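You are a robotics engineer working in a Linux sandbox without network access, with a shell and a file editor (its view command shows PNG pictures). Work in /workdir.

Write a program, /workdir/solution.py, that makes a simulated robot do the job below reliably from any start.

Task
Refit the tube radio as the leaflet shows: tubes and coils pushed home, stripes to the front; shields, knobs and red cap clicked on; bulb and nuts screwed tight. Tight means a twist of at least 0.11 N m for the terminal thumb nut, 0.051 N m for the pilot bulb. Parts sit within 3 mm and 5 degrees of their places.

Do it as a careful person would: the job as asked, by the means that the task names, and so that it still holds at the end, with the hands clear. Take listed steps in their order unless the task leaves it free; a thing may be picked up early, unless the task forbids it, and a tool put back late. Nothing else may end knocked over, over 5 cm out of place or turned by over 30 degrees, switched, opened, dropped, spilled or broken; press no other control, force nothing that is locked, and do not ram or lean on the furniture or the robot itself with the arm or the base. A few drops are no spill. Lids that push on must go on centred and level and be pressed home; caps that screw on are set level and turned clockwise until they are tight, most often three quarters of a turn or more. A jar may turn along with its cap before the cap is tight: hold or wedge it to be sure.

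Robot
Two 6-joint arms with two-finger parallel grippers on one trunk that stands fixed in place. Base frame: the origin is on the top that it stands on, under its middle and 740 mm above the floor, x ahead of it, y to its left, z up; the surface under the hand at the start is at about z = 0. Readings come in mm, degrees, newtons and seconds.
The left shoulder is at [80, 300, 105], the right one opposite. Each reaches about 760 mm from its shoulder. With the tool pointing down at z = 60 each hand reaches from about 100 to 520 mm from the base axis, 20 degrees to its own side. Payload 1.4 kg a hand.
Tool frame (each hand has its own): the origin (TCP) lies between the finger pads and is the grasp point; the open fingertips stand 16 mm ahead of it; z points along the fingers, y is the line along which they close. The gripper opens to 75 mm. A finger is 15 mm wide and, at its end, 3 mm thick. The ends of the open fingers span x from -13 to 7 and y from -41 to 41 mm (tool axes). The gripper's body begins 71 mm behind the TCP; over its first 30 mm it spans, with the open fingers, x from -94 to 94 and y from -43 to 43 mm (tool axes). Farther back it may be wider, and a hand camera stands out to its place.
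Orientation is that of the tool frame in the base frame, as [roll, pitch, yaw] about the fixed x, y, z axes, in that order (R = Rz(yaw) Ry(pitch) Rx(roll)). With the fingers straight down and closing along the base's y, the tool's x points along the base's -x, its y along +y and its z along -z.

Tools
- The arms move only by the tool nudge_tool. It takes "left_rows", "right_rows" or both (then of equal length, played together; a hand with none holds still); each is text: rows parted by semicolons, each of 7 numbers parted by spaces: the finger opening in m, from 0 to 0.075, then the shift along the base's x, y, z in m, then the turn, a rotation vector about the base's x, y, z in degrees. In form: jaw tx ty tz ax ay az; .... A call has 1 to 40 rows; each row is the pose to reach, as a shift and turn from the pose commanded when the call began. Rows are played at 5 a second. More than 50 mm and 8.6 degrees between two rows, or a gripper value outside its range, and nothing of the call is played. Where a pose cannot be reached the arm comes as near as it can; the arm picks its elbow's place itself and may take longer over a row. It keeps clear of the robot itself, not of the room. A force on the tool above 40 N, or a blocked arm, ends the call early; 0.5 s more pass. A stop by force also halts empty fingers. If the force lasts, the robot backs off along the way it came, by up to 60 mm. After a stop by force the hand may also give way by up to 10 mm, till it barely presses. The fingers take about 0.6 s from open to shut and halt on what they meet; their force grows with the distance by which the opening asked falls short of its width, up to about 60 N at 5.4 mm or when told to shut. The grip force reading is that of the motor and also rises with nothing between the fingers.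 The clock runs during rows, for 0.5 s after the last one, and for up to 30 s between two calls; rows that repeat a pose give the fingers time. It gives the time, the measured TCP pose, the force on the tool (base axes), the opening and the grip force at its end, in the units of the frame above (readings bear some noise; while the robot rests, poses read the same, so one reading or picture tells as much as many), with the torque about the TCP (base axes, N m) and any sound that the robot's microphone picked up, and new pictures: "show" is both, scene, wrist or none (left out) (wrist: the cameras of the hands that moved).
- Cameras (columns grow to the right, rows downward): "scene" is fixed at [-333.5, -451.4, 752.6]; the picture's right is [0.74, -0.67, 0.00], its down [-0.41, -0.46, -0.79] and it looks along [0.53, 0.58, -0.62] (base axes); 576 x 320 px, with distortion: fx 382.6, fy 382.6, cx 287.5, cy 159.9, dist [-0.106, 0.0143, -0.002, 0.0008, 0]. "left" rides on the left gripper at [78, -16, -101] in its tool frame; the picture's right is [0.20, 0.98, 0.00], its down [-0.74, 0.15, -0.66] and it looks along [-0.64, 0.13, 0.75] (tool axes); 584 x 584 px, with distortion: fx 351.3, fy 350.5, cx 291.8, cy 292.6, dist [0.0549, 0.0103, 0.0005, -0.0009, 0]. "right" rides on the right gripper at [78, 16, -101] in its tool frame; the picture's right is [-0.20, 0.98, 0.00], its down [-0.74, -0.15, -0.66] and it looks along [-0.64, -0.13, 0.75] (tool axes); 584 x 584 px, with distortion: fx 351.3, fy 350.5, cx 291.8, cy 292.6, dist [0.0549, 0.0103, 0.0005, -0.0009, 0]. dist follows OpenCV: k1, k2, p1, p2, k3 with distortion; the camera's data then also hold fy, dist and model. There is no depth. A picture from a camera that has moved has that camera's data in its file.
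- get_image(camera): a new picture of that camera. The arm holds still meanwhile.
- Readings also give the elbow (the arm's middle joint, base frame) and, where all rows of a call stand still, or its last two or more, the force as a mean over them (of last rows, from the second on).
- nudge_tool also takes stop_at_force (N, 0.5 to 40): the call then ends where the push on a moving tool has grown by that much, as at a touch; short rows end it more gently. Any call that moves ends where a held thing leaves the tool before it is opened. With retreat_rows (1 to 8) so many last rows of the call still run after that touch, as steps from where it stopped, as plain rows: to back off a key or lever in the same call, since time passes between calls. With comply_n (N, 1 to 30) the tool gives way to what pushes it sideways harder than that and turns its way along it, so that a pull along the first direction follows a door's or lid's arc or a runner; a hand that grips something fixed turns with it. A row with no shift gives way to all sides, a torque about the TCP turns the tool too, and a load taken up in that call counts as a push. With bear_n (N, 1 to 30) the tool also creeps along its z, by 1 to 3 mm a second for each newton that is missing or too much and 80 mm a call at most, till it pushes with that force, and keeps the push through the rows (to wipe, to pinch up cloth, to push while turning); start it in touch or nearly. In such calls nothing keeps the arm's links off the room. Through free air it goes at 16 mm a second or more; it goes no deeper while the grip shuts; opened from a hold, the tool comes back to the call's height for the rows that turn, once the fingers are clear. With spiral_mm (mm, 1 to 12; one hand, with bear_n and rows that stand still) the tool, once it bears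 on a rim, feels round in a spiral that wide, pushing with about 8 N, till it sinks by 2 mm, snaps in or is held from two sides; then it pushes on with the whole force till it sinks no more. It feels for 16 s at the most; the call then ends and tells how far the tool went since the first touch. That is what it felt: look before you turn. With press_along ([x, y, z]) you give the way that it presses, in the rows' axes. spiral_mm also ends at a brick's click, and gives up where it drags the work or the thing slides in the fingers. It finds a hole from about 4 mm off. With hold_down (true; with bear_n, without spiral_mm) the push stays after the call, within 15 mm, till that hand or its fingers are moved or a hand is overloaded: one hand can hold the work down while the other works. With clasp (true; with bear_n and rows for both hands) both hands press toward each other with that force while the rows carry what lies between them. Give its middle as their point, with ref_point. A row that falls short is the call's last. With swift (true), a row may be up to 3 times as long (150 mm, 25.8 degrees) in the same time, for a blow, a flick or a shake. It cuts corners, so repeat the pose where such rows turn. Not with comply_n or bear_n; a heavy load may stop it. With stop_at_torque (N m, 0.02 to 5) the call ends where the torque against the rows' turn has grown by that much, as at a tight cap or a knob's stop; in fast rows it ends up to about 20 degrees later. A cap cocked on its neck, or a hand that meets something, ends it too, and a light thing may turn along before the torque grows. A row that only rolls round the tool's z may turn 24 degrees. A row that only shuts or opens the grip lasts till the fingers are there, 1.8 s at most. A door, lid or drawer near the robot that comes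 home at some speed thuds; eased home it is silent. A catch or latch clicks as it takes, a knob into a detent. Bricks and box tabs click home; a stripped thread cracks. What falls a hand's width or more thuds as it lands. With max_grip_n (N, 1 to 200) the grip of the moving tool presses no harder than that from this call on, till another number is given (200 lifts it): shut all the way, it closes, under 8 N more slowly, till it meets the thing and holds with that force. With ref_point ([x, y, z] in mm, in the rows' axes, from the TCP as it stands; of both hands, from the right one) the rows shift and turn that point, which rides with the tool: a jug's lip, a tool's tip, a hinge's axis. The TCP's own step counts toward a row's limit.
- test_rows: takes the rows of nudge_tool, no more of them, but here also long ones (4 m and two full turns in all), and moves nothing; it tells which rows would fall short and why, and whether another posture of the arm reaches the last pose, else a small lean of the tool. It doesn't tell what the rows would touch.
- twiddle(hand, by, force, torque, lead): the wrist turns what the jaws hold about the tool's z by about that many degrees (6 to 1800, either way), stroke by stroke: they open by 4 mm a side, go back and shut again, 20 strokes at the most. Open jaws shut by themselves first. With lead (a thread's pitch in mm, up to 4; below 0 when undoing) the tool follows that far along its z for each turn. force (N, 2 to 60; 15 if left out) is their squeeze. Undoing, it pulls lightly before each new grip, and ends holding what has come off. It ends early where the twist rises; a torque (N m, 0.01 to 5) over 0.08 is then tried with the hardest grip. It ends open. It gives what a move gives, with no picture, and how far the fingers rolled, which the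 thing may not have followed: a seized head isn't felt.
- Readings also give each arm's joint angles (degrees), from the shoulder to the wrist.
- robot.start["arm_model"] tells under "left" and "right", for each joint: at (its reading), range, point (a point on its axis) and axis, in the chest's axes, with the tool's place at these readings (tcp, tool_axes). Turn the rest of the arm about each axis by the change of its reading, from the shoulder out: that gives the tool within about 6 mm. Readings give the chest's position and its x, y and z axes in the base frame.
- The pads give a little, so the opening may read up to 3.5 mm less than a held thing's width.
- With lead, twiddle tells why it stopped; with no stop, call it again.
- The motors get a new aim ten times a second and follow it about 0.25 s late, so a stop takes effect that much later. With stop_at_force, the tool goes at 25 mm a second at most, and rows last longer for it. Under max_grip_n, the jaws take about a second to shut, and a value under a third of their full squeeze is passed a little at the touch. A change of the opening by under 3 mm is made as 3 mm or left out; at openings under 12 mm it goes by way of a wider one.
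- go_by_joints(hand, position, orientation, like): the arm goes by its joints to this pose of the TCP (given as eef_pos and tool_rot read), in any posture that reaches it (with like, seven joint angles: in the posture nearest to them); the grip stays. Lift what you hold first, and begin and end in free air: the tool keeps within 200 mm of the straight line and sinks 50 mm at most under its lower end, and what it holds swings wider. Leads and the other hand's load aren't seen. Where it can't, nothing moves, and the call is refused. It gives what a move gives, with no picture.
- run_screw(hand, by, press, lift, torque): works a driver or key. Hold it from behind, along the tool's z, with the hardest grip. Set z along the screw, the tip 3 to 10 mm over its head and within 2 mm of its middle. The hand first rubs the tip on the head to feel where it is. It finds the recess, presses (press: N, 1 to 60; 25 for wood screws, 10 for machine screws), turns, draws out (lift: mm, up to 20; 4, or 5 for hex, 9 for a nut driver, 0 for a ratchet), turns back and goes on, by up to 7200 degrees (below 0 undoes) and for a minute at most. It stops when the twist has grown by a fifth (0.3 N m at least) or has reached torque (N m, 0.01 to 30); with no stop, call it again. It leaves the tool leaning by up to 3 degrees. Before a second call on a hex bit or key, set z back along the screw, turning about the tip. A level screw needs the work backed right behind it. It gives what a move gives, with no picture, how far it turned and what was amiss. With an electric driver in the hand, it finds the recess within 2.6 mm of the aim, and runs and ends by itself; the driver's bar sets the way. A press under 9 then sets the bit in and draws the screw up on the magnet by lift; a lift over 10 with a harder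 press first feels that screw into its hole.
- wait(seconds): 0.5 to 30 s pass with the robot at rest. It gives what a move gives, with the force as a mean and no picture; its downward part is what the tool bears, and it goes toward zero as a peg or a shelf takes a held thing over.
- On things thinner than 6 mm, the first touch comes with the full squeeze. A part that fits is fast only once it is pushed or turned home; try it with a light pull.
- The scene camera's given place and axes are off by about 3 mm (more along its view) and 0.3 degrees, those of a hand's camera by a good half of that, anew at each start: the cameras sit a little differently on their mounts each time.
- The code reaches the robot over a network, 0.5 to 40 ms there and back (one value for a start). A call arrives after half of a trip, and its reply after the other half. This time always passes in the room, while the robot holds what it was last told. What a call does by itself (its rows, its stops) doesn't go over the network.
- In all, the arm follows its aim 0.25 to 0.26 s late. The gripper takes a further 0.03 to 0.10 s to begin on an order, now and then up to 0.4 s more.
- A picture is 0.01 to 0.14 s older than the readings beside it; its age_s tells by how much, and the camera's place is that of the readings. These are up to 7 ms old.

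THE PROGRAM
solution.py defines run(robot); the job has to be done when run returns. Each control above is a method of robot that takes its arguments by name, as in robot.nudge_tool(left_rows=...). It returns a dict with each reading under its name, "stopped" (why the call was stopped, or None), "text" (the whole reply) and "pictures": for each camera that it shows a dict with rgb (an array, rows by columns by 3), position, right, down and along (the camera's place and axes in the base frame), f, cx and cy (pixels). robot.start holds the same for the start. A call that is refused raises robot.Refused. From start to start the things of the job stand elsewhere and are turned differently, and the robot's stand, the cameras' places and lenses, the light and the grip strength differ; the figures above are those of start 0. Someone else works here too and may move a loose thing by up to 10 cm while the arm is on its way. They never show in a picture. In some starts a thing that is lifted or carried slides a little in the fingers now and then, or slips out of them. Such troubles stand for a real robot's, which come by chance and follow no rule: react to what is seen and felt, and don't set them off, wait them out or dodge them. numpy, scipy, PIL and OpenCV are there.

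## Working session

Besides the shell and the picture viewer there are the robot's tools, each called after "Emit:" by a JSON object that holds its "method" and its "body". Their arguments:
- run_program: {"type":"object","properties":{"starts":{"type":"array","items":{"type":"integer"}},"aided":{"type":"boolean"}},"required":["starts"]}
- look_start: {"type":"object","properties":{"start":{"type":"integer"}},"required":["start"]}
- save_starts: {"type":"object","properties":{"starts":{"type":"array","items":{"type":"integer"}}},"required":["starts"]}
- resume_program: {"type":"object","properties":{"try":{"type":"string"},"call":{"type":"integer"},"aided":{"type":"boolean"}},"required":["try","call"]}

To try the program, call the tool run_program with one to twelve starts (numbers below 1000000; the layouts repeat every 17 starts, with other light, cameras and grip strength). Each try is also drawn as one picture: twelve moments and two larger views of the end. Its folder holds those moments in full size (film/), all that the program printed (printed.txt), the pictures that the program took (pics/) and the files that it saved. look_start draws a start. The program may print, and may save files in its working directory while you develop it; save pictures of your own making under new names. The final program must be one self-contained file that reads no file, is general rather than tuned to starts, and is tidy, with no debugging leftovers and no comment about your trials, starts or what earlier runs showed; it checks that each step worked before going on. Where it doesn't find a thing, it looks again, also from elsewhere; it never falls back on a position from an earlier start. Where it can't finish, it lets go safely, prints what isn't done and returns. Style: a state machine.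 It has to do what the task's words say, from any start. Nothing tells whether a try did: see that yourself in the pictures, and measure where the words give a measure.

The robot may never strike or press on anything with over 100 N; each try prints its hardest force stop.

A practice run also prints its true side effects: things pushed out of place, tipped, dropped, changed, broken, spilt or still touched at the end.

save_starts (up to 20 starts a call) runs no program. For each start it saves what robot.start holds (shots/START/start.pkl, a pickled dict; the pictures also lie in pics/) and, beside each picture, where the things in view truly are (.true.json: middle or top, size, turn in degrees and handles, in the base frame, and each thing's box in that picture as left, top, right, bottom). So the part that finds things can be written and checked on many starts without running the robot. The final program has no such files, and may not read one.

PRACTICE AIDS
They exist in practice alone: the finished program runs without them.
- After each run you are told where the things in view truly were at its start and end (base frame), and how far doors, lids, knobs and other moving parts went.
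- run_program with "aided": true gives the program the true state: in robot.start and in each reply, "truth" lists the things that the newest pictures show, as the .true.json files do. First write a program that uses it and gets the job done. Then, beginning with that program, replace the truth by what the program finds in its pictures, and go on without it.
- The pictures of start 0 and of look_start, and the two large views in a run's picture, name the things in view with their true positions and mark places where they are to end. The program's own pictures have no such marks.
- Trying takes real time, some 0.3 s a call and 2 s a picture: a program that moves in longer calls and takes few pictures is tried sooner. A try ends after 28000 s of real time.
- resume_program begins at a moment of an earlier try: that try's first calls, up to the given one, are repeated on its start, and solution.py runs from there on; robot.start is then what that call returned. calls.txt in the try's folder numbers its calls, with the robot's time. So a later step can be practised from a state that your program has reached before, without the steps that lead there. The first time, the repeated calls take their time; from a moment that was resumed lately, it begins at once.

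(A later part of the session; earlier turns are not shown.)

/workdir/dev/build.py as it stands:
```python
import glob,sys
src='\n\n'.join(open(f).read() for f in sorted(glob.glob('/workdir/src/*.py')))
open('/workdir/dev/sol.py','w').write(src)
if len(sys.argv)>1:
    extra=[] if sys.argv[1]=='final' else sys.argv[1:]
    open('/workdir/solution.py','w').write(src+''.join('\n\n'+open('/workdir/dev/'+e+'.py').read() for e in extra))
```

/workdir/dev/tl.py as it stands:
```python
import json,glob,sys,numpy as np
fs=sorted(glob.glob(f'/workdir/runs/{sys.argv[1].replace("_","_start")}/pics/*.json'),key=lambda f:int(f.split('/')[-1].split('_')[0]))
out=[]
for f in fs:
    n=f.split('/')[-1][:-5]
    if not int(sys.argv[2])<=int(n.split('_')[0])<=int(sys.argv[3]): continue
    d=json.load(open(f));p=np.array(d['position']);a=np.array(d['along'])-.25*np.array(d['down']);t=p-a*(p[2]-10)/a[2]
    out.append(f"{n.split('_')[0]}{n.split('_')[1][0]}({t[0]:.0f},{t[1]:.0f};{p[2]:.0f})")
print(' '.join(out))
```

```bash
cat /tmp/a.txt /tmp/b.txt | cut -c1-330; grep -h "^stand" /workdir/runs/03[36]*/log.txt /workdir/runs/042*/log.txt | sed 's/.*clutter//; s/leaflet.*//'
```

```text
044 175 [[69, 87], [61, 61]] ['thumb nut'] pibu70!97[374.27.8.] | off 1 on largeknob24[429,602,18]
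033 100 [[92, 88], [63, 61]] [] potu50 tush48 tush45 | off 5 on
033 101 [[69, 89], [86, 58]] [] retu47 tush39 | off 0 on
033 104 [[92, 84], [86, 58]] []  | off 0 on
033 86 [[92, 84], [80, 61]] []  | off 1 on slimtube25[452,6,44] rectifiertube26[452,5,57] largeknob25[390,213,18] tubeshield36[-117,-462,20]
033 91 [[87, 65], [84, 76]] [] tush44 | off 0 on
033 92 [[92, 84], [80, 61]] [] tush49 tush34 | off 1 on
033 93 [[92, 84], [83, 58]] [] tush42 | off 1 on tubeshield25[350,844,20]
033 95 [[88, 84], [80, 58]] [] smkn29 | off 3 on
033 97 [[92, 80], [72, 68]] ['tube shield']  | off 0 on slimtube29[608,695,14] rectifiertube28[365,807,20] rectifiertube25[345,807,20] rectifiertube26[567,-161,20] redcap31[608,698,13] largeknob36[605,680,18] largeknob25[483,-169,10]
033 99 [[92, 80], [72, 72]] [] tush47 tush43 | off 2 on
036 119 [[76, 84], [87, 62]] []  | off 0 on
036 122 [[88, 80], [86, 58]] [] potu45 | off 2 on rectifiertube25[459,9,57]
036 123 [[88, 84], [83, 61]] [] tush45 thnu40 | off 1 on
036 124 [[70, 88], [72, 61]] []  | off 2 on rectifiertube26[517,114,57] largeknob24[441,357,18]
036 128 [[96, 88], [89, 61]] [] potu49 tush49 | off 2 on rectifiertube27[511,140,57]
036 130 [[88, 84], [72, 72]] ['large knob'] tush50 potu48 tush34!59[153.-509.20.] | off 1 on slimtube27[406,-781,14] largeknob25[406,-760,18]
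036 131 [[92, 80], [78, 61]] [] tush32!63[527.-165.20.] | off 1 on tubeshield27[511,38,41]
036 132 [[72, 80], [80, 66]] [] tush44 | off 0 on tubeshield25[506,-230,41]
036 134 [[92, 88]] [] tush46 | off 2 on slimtube24[630,771,44] largeknob30[613,813,18] largeknob30[642,782,18] largeknob24[648,790,10]
036 140 [[88, 80], [80, 63]] [] thnu36 | off 2 on
042 165 [[92, 80], [72, 72]] [] tush38!62[515.-156.20.] | off 0 on
042 166 [[88, 80], [80, 58]] [] retu48 tush48 | off 2 on rectifiertube24[513,122,57]
042 168 [[92, 84], [69, 61]] [] potu50 | off 0 on slimtube24[435,213,44] rectifiertube28[570,594,57] rectifiertube32[603,591,20] rectifiertube24[487,109,57] rectifiertube32[603,596,20] powertube25[480,264,56] tubeshield31[600,592,20]
042 171 [[92, 88], [93, 62]] [] smkn48 retu46 tush43 | off 0 on
 [('[616. -372.]', '[92. 88.]'), ('[620. 816.]', '[63.4 57.7]')] 
 [('[634.1 -295.7]', '[69.8 86.2]'), ('[652. 892.]', '[86. 57.7]')] 
 [('[628. -442.]', '[92. 84.]'), ('[644. 754.]', '[86. 57.7]')] 
 [('[588. -492.]', '[92. 84.]'), ('[608. 704.]', '[77.5 60.6]')] 
 [('[676. -800.]', '[84. 76.]'), ('[676. 396.]', '[72. 76.]')] 
 [('[644. -612.]', '[92. 84.]'), ('[658. 578.]', '[80.4 60.6]')] 
 [('[644. -422.]', '[92. 84.]'), ('[658. 780.]', '[83.2 57.7]')] 
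 [('[640. -466.]', '[88. 88.]'), ('[658. 728.]', '[80.4 60.6]')] 
 [('[660. -372.]', '[92. 84.]'), ('[686. 830.]', '[86. 60.6]')] 
 [('[592. -492.]', '[92. 80.]'), ('[600. 696.]', '[72. 72.]')] 
 [('[628. -306.]', '[76. 84.]'), ('[650.1 872.6]', '[87.2 61.6]')] 
 [('[644. -622.]', '[92. 84.]'), ('[658. 572.]', '[83.2 57.7]')] 
 [('[644. -646.]', '[88. 84.]'), ('[652. 534.]', '[68. 76.]')] 
 [('[649.9 -310.5]', '[69. 90.3]'), ('[650. 872.]', '[77.5 63.4]')] 
 [('[680. -283.]', '[96. 88.]'), ('[696. 933.]', '[88.9 60.6]')] 
 [('[644. -816.]', '[88. 84.]'), ('[652. 376.]', '[72. 76.]')] 
 [('[660. -372.]', '[92. 84.]'), ('[680. 820.]', '[74.7 57.7]')] 
 [('[644. -610.]', '[72. 84.]'), ('[656. 570.]', '[80.4 63.4]')] 
 [('[616. -372.]', '[92. 88.]')] 
 [('[644. -636.]', '[88. 84.]'), ('[650. 558.]', '[74.7 60.6]')] 
 [('[652. -362.]', '[92. 80.]'), ('[660. 826.]', '[72. 72.]')] 
 [('[642. -626.]', '[88. 80.]'), ('[654. 574.]', '[80.4 57.7]')] 
 [('[628. -382.]', '[92. 84.]')] 
 [('[602. -482.]', '[92. 80.]'), ('[624. 720.]', '[86. 60.6]')] 
```

```bash
cd /workdir/dev; python build.py hook kk hook3 rsx; python tl.py 043_176 900 1080; sed -n '945,960p' ../runs/043_start176/calls.txt | cut -c1-150
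```

```text
903r(493,-523;76) 908r(295,-367;243) 912r(291,-367;234) 934r(303,-360;241) 940r(349,-338;176) 945r(313,-421;172) 950r(275,-368;288) 955r(265,-363;290) 960r(317,-443;144) 965r(292,-450;203) 972r(289,-416;133) 985r(288,-453;128) 990r(293,-449;202) 997r(289,-418;128) 1011r(285,-453;126) 1016r(293,-448;202) 1023r(289,-419;128) 1036r(288,-452;127) 1041r(292,-448;204) 1048r(290,-419;128) 1061r(289,-454;128) 1066r(294,-448;203) 1072r(291,-432;154) 1079r(304,-450;136)
945 916.3 s nudge_tool
946 916.4 s test_rows
947 916.4 s test_rows
948 918.3 s nudge_tool
949 918.3 s test_rows
950 918.3 s test_rows
951 920.5 s nudge_tool
952 920.5 s test_rows
953 921.4 s nudge_tool
954 921.5 s test_rows
955 921.5 s test_rows
956 923.6 s nudge_tool
957 923.7 s test_rows
958 924.4 s nudge_tool
959 924.5 s test_rows
960 924.5 s test_rows
```

Emit:
{"method": "resume_program", "body": {"try": "043_start176", "call": 953, "aided": true}}

```text
start 176: the program ran to its end; ended at 1674 s after 803 calls; force stops 0; side effects: none; picture: runs/045_start176/film.png
truly, at the start (base frame, mm): terminal thumb nut middle [125.0, -2.0, 7.0], turned 57.0 degrees; terminal thumb nut middle [105.0, -86.0, 7.0], turned -3.0 degrees; red bulb cap middle [313.0, -588.0, 14.0], turned 89.0 degrees; small knob middle [262.0, -463.0, 10.0], turned -3.0 degrees; large knob middle [65.0, -484.0, 10.0], turned -91.0 degrees; small knob middle [596.0, -543.0, 10.0], turned -163.0 degrees; red coil middle [415.0, -550.0, 41.0], turned -90.0 degrees; yellow coil middle [415.0, -610.0, 41.0], turned -90.0 degrees; blue coil middle [415.0, -490.0, 41.0], turned -90.0 degrees; slim tube middle [339.0, 130.0, 50.0], turned -84.0 degrees; slim tube middle [347.0, 61.0, 50.0], turned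 -84.0 degrees; tube shield middle [149.0, -736.0, 20.0], turned 153.0 degrees; tube shield middle [373.0, -789.0, 20.0], turned 68.0 degrees; power tube middle [405.0, 173.0, 62.0], turned -84.0 degrees; power tube middle [420.0, 33.0, 62.0], turned -84.0 degrees; rectifier tube middle [413.0, 103.0, 63.0], turned -84.0 degrees
truly, at the end (base frame, mm): terminal thumb nut middle [257.0, -138.0, 63.0], turned 137.0 degrees; terminal thumb nut middle [257.0, -88.0, 63.0], turned 46.0 degrees; red bulb cap middle [313.0, -588.0, 14.0], turned 89.0 degrees; small knob middle [263.0, -464.0, 10.0], turned -5.0 degrees; small knob middle [596.0, -543.0, 10.0], turned -163.0 degrees; red coil middle [415.0, -550.0, 41.0], turned -90.0 degrees; yellow coil middle [415.0, -610.0, 41.0], turned -90.0 degrees; blue coil middle [415.0, -490.0, 41.0], turned -90.0 degrees; slim tube middle [339.0, 130.0, 50.0], turned -84.0 degrees; slim tube middle [347.0, 61.0, 50.0], turned -84.0 degrees; tube shield middle [149.0, -736.0, 20.0], turned 153.0 degrees; tube shield middle [373.0, -789.0, 20.0], turned 68.0 degrees; power tube middle [405.0, 173.0, 62.0], turned -84.0 degrees; power tube middle [420.0, 33.0, 62.0], turned -84.0 degrees; rectifier tube middle [413.0, 103.0, 63.0], turned -84.0 degrees; radio chassis middle [325.0, -240.0, 53.0], turned -90.0 degrees
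PICK: the pilot bulb does not show under the hand.
Shoving the pilot bulb into the open.
The pilot bulb is not where it was.
Shoving the pilot bulb into the open.
The pilot bulb is not where it was.
Shoving the pilot bulb into the open.
Not done: red cap, large knob, small knob, small knob, blue coil, yellow coil, red coil, slim tube, slim tube, tube shield, tube shield, rectifier tube, power tube, power tube.
```

```bash
cd /workdir; sed -n '/^stand/,$p' runs/045_start176/log.txt | cut -c1-220 | head -130; grep stock runs/045_start176/log.txt | head -2; cat dev/hv.py
```

```text
stand [3. -0.2] clutter [('[652. -788.]', '[88. 80.]'), ('[660. 396.]', '[72. 72.]')] leaflet [76. 213. 150.] holders ['[66. 106.]', '[116. 33.]']
 CHOOSE s1 1256.2 real 1020 cpu 110
 INSPECT  1256.2 real 1020 cpu 110
   look [295.2 -402.7 7.5] (56, 'right', '[-142.5 -59.9 136.]')
   look [295.2 -402.7 7.5] (57, 'right', '[-62.8 4.8 193.2]')
  stock +pilbul67![296. -400. 8.] +smakno62 -smakno51 -pilbul33![295. -403. 8.] missing []
  insp 57 0.33 (0.67, '[1.2 2.7 0.]', 'T[-0.4 0.1 0.5] y88/-91 t90/90')
 PLAN s2 1277.7 real 1032 cpu 111
MOVE pilot bulb 1278 cost 24.4 right pitch -180 [296.4 -400.1 7.5] -> [188.5 -589.6 7.5] False wider 12 cpu 0.9
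 PICK  1277.7 real 1034 cpu 112
  refit 58 [0. 0. 0. 0. 0. 0.] 0.00 False 
TROUBLE pick pilot bulb Trouble('the pilot bulb does not show under the hand')
 RECOVER  1282.4 real 1036 cpu 112
 CHOOSE s3 1284.3 real 1037 cpu 112
 INSPECT  1284.3 real 1037 cpu 112
   look [296.4 -400.1 7.5] (59, 'right', '[-160.2 2.7 129.4]')
   look [296.4 -400.1 7.5] (60, 'right', '[-62.5 6.8 193.6]')
  stock +pilbul61![296. -400. 8.] -pilbul67![296. -400. 8.] missing []
  insp 60 0.67 (0.61, '[-0.3 0. 0.]', 'T[-0.2 0.1 0.5] y88/-91 t90/90')
 PLAN s4 1291.1 real 1043 cpu 113
MOVE pilot bulb 1291 cost 4.9 right pitch 140 [296.2 -400.1 7.5] -> [320.2 -469.7 7.5] False wider -27 cpu 1.9
 RAKE  1291.1 real 1046 cpu 115
  refit 61 [0.2 0.2 0. 0. -0. -0.2] 0.69 False T[-0.4 -0.1 0.5] y88/-91 t90/90
 INSPECT  1313.3 real 1059 cpu 115
   look [335.4 -469.7 7.5] (62, 'right', '[-169. 3.5 117.1]')
   look [335.4 -469.7 7.5] (63, 'right', '[-68.9 17.1 192.2]')
  stock -pilbul61![335. -470. 8.] missing ['pilot bulb']
  insp 63 0.61 None
   look [335.4 -469.7 20.] (64, 'right', '[-22.1 -62.3 264.4]')
   look [335.4 -469.7 20.] (65, 'right', '[-8.4 63.5 265.7]')
  stock +yelcoi73 +redcap72 +redcoi68 +pilbul68![302. -405. 8.] +smakno64 -redcap64 -smakno62 -yelcoi57 -redcoi52 missing []
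 SEARCH  1325.5 real 1079 cpu 126
 CHOOSE s5 1325.5 real 1079 cpu 126
 INSPECT  1325.5 real 1079 cpu 126
   look [302.1 -405. 7.5] (66, 'right', '[-160.4 -12.7 128.9]')
   look [302.1 -405. 7.5] (67, 'right', '[-61. 9.6 195.8]')
  stock +pilbul72![303. -405. 8.] +smakno66 -pilbul68![302. -405. 8.] -smakno64 missing []
  insp 67 0.68 (0.72, '[0.6 -0.4 0.]', 'T[0.4 -0.7 -0.5] y91/-88 t90/90')
 PLAN s6 1341.9 real 1090 cpu 127
MOVE pilot bulb 1342 cost -0.2 right pitch 140 [302.6 -405.3 7.5] -> [309.6 -477.6 7.5] False wider -27 cpu 1.8
 RAKE  1341.9 real 1093 cpu 129
  refit 68 [0.2 -0.3 0. 0. 0. 0.2] 0.62 False T[0.1 -0.4 -0.5] y91/-88 t90/90
 INSPECT  1363.7 real 1105 cpu 129
   look [324.8 -477.3 7.5] (69, 'right', '[-174.7 -17.1 110.2]')
   look [324.8 -477.3 7.5] (70, 'right', '[-59.6 -5. 195.8]')
  stock -pilbul72![325. -477. 8.] missing ['pilot bulb']
  insp 70 0.72 None
   look [324.8 -477.3 20.] (71, 'right', '[-24.1 -60. 265.6]')
   look [324.8 -477.3 20.] (72, 'right', '[-6.3 64.7 267.2]')
  stock +redcap75 +pilbul71![308. -416. 8.] +smakno70 -redcap72 -smakno66 missing []
 SEARCH  1375.5 real 1126 cpu 140
 CHOOSE s7 1375.5 real 1126 cpu 140
 INSPECT  1375.5 real 1126 cpu 140
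   look [308.4 -415.9 7.5] (73, 'right', '[-168.9 -16.9 118.7]')
   look [308.4 -415.9 7.5] (74, 'right', '[-72.6 -18.9 190.2]')
  stock +pilbul75![309. -416. 8.] -pilbul71![308. -416. 8.] missing []
  insp 74 0.71 (0.75, '[0.5 -0.4 0.]', 'T[0.1 0.2 0.5] y-85/-85 t90/90')
 PLAN s8 1393.0 real 1137 cpu 141
MOVE pilot bulb 1393 cost -2.5 right pitch 116 [308.9 -416.2 7.5] -> [314.8 -473.9 7.5] False wider -27 cpu 1.4
 RAKE  1393.0 real 1139 cpu 142
  refit 75 [0.5 0.2 0. -0. -0. -0.1] 0.77 False T[-0.4 0. 0.5] y-85/-85 t90/90
 INSPECT  1413.3 real 1151 cpu 142
   look [330.2 -472.3 7.5] (76, 'right', '[-172.3 -19.8 111.3]')
   look [330.2 -472.3 7.5] (77, 'right', '[-58.6 -7.3 197.2]')
  stock +pilbul74![316. -462. 8.] -pilbul75![330. -472. 8.] missing []
  insp 77 0.75 (0.74, '[-14.3 10.4 0.]', 'T[0.1 -0.1 -0.5] y-86/-85 t90/90')
 INSPECT  1418.9 real 1157 cpu 144
   look [315.9 -461.9 7.5] (78, 'right', '[-172.8 -20.8 112.3]')
   look [315.9 -461.9 7.5] (79, 'right', '[-74.3 -9. 191.8]')
  stock +pilbul76![316. -462. 8.] -pilbul74![316. -462. 8.] missing []
  insp 79 0.74 (0.76, '[0.5 -0.2 0.]', 'T[-0.4 0.1 -0.5] y-86/-85 t90/90')
 PLAN s9 1426.6 real 1164 cpu 145
MOVE pilot bulb 1427 cost 23.8 right pitch 110 [316.4 -462.1 7.5] -> [214.1 -574.9 7.5] False wider 0 cpu 0.8
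 PICK  1426.6 real 1165 cpu 146
  refit 80 [-0.2 0.2 -0.1 0. 0. -0.6] 0.74 False T[-0.2 0. -0.4] y-86/-86 t90/90
  refit 81 [-0.4 -1. -0.1 -0. -0. -0.2] 0.78 False T[0.1 1. -0.3] y-86/-86 t90/90
  close [1. -0. 0.6 -0.6 -0. 0.2] 13.2 trim [-0. 1.1 3.4]
  meas 82 [-0.4 0.2 -0.4 -0. 0.3 0.1] 0.72/34 T[-0.1 0.1 -0.4] y-85/92 t91/91 
 SET_DOWN  1444.8 real 1178 cpu 146
  meas 83 [0.2 0.1 -0.1 -0.1 0.6 -0.1] 0.63/29 T[-1. 0.2 -0.1] y110/-44 t90/91 
  line [-0.2 0.4 0.3] trim [-0.6 0.9 1.6] 1458
 INSPECT  1463.3 real 1194 cpu 147
   look [200. -580. 7.5] (84, 'right', '[148.9 51.6 132.8]')
   look [200. -580. 7.5] (85, 'right', '[51.7 5.1 200.6]')
  stock +pilbul77![200. -580. 8.] -pilbul76![200. -580. 8.] missing []
  insp 85 0.76 (0.77, '[0.3 0.3 0.]', 'T[-0.3 -0.3 -0.5] y111/111 t90/90')
 PLAN s10 1468.8 real 1199 cpu 147
MOVE pilot bulb 1469 cost 9.3 right pitch 54 [200.3 -579.7 7.5] -> [266. -360. 52.] True wider 0 cpu 0.1
 PICK  1468.8 real 1199 cpu 147
  refit 86 [-0.2 -1. -0.1 0. -0. -0.2] 0.90 False T[-0.1 0.7 -0.4] y111/111 t90/90
  refit 87 [0. -0.2 0. -0. 0. -0.2] 0.85 False T[-0.1 0.8 -0.5] y111/111 t90/90
  close [0.3 0. -0.1 0.2 -0.3 0.2] 13.2 trim [-2.4 1.1 1.3]
  meas 88 [-0. 0.2 -0.2 -0.1 0.2 0.1] 0.91/44 T[-0.6 0.2 -1.] y112/-28 t91/91 
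 INSERT  1485.2 real 1211 cpu 148
  meas 89 [0.1 -0.4 -0. 0.2 -0.1 -0.1] 0.82/40 T[-1.2 -0.3 0.4] y-75/-60 t0/1 
  plate [-0.3 0.2 0.1 -0. -0. 0.1]
  meas 90 [-0. 0.1 0. -0. 0.1 0.] 0.84/41 T[-1.3 -1.5 -0.2] y-75/-60 t0/1 
  plate [-0.2 0.8 -0. -0. 0.1 0.2]
  line [-0.2 0.8 2.8] trim [0. 0. 0.] 1496
   push 5 [4.2 -4.5 8.4 -2.2 -1.5] [0.4 0.4 7.1] 
   push 3 [4.6 -3. 9.1 -1.7 -1.7] [-0.6 -1.2 4.9] 
   push 1 [4.9 -2.3 9.7 -1.2 -1.4] [-0.5 0.2 2.1] 
  touched [0. 0. 0.3]
  meas 91 [0.3 -0. -0. 0. 0.3 -0.] 0.89/44 T[-0.5 0.2 -0.2] y-75/-60 t0/1 
  plate [0.2 -0. 0.2 -0. 0.1 0.1]
  line [0.2 0.3 0.1] trim [-0.4 0.9 3.7] 1513
   push 5 [-0.1 -2.7 4.1 -1.6 0.2] [1.1 -0.5 2.1] 
   push 3 [0.6 -1.4 4.6 -0.9 -0.1] [-0.4 -0.2 4.9] 
   push 1 [0.7 -0.2 5.1 -0.6 -0.] [0.5 -2.3 -0.1] 
 CHECK  1521.8 real 1246 cpu 149
  gauge 92 5.3 T[0. 0. 5.] y-75/-90 t0/0
 PLAN s11 1522.6 real 1248 cpu 149
MOVE pilot bulb 1523 cost 0.0 right pitch 0 [266. -360. 72.3] -> [266. -360. 57.3] True wider 0 cpu 0.1
 PICK  1522.6 real 1248 cpu 149
  refit 93 [-0.6 0.6 -0. 0. 0. 0.] 0.60 False T[0.6 -0.6 -0.3] y-75/-90 t0/0
  refit 94 [-0. -1.1 0. 0. 0. 0.] 0.59 False T[0.6 0.5 -0.3] y-75/-90 t0/0
  close [-0.2 0. 1.1 -0. -0.1 0.5] 13.4 trim [0. 0. 4.2]
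 FASTEN  1532.6 real 1255 cpu 149
   push 3 [-0.6 -0.1 5.1 -0.3 0.2] [-0.3 0.3 2.3] 
   push 1 [-0.3 0.3 4.9 -0.1 0.6] [-1.4 1.1 0.3] 
   stroke 95 35 h 4.4 w 13.7 [-0.05, -0.02, 0.03]  T[0.6 0.5 5.] y-74/-90 t0/0
   stroke 96 35 h 2.9 w 13.9 [0.06, 0.11, 0.08]  T[0.6 0.5 4.] y48/-90 t0/0
   stroke 97 35 h 2.2 w 13.7 [0.01, 0.1, 0.05]  T[0.6 0.5 3.] y167/-90 t0/0
   stroke 98 35 h -0.8 w 13.7 [-0.09, -0.04, 0.06]  T[0.6 0.5 2.] y-72/-90 t0/0
   stroke 99 35 h 0.2 w 13.7 [0.05, 0.02, -0.04] stopped in row 19  T[0.6 0.5 1.] y49/-90 t0/0
   stroke 100 35 h -0.8 w 13.9 [-0.05, 0.23, -0.1] stopped in row 3 ( T[0.6 0.5 0.] y-74/-90 t0/0
   stroke 101 60 h -1.3 w 13.7 [0.04, -0.02, -0.04] stopped in row 3 ( T[0.6 0.5 0.] y-71/-90 t0/0
 CHECK  1669.5 real 1378 cpu 150
  gauge 102 -0.1 T[0. 0. 0.] y-74/-90 t0/0
DONE 3 pilot bulb 1670 True T[0. 0. 0.] y-74/-90 t0/0
  stock +thunut100![266. -60. 63.] +thunut100![266. -110. 63.] +blucoi74 +smakno74 +slitub69 +slitub67 +redcap64 +larkno63 +rectub61 +powtub61 +powtub58 +yelcoi57 +tubshi53 +redcoi52 +smakno51 +tubshi40 missing ['pilot bulb']
  stock missing ['pilot bulb']
from t6 import *
def held(run):
    H=[];f=open(f'/workdir/runs/{run}/held.pkl','rb')
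    try:
        while 1:H.append(pickle.load(f))
    except EOFError:pass
    return {h[0]:h for h in H}
if __name__=='__main__':
  ims=[]
  for a in sys.argv[1:]:
    r,ns=a.split(':');run=r.replace('_','_start');ns=[int(n) for n in ns.split(',')];H=held(run)
    for v in loadv(run,False,lambda i,d:i in ns):
        _,name,F=H[v.number]
        for dr in (1,0)[:1+(v.number==ns[0])][::-1]:
            im=crop(v,K[name],F,300,draw=dr,zoom=1.15);cv2.putText(im,f'{r} {v.number}',(2,12),0,.45,(255,255,0));ims.append(im)
  mont(ims,5,name='hv')
```

```bash
cd /workdir/dev; python build.py final; cp ../solution.py final_046.py; cp -r ../src src_046; cd ..; python -m pyflakes solution.py 2>&1 | head; awk 'length>120' solution.py | wc -l; grep -nE "open\(|pickle|truth|np\.load|imread|start [0-9]|TODO|debug" solution.py; wc solution.py; python - <<'E'
import ast,re
s=open('/workdir/solution.py').read();t=ast.parse(s)
names=[n.name for n in ast.walk(t) if isinstance(n,(ast.FunctionDef,ast.ClassDef))]+[x.id for n in t.body if isinstance(n,ast.Assign) for x in ast.walk(n.targets[0]) if isinstance(x,ast.Name)]
print([n for n in names if len(re.findall(r'\b'+n+r'\b',s))<2])
E
```

```text
python3.13: No module named pyflakes
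0
1422:    def in_the_open(self, arm, joints):
1439:            joints, eyes = only((joints, eyes), self.in_the_open(arm, joints))
1499:        joints = joints[self.in_the_open(arm, joints)][:300]
  2465  14777 123756 solution.py
['__post_init__', 'choose', 'fasten', 'recover', 'finish']
```

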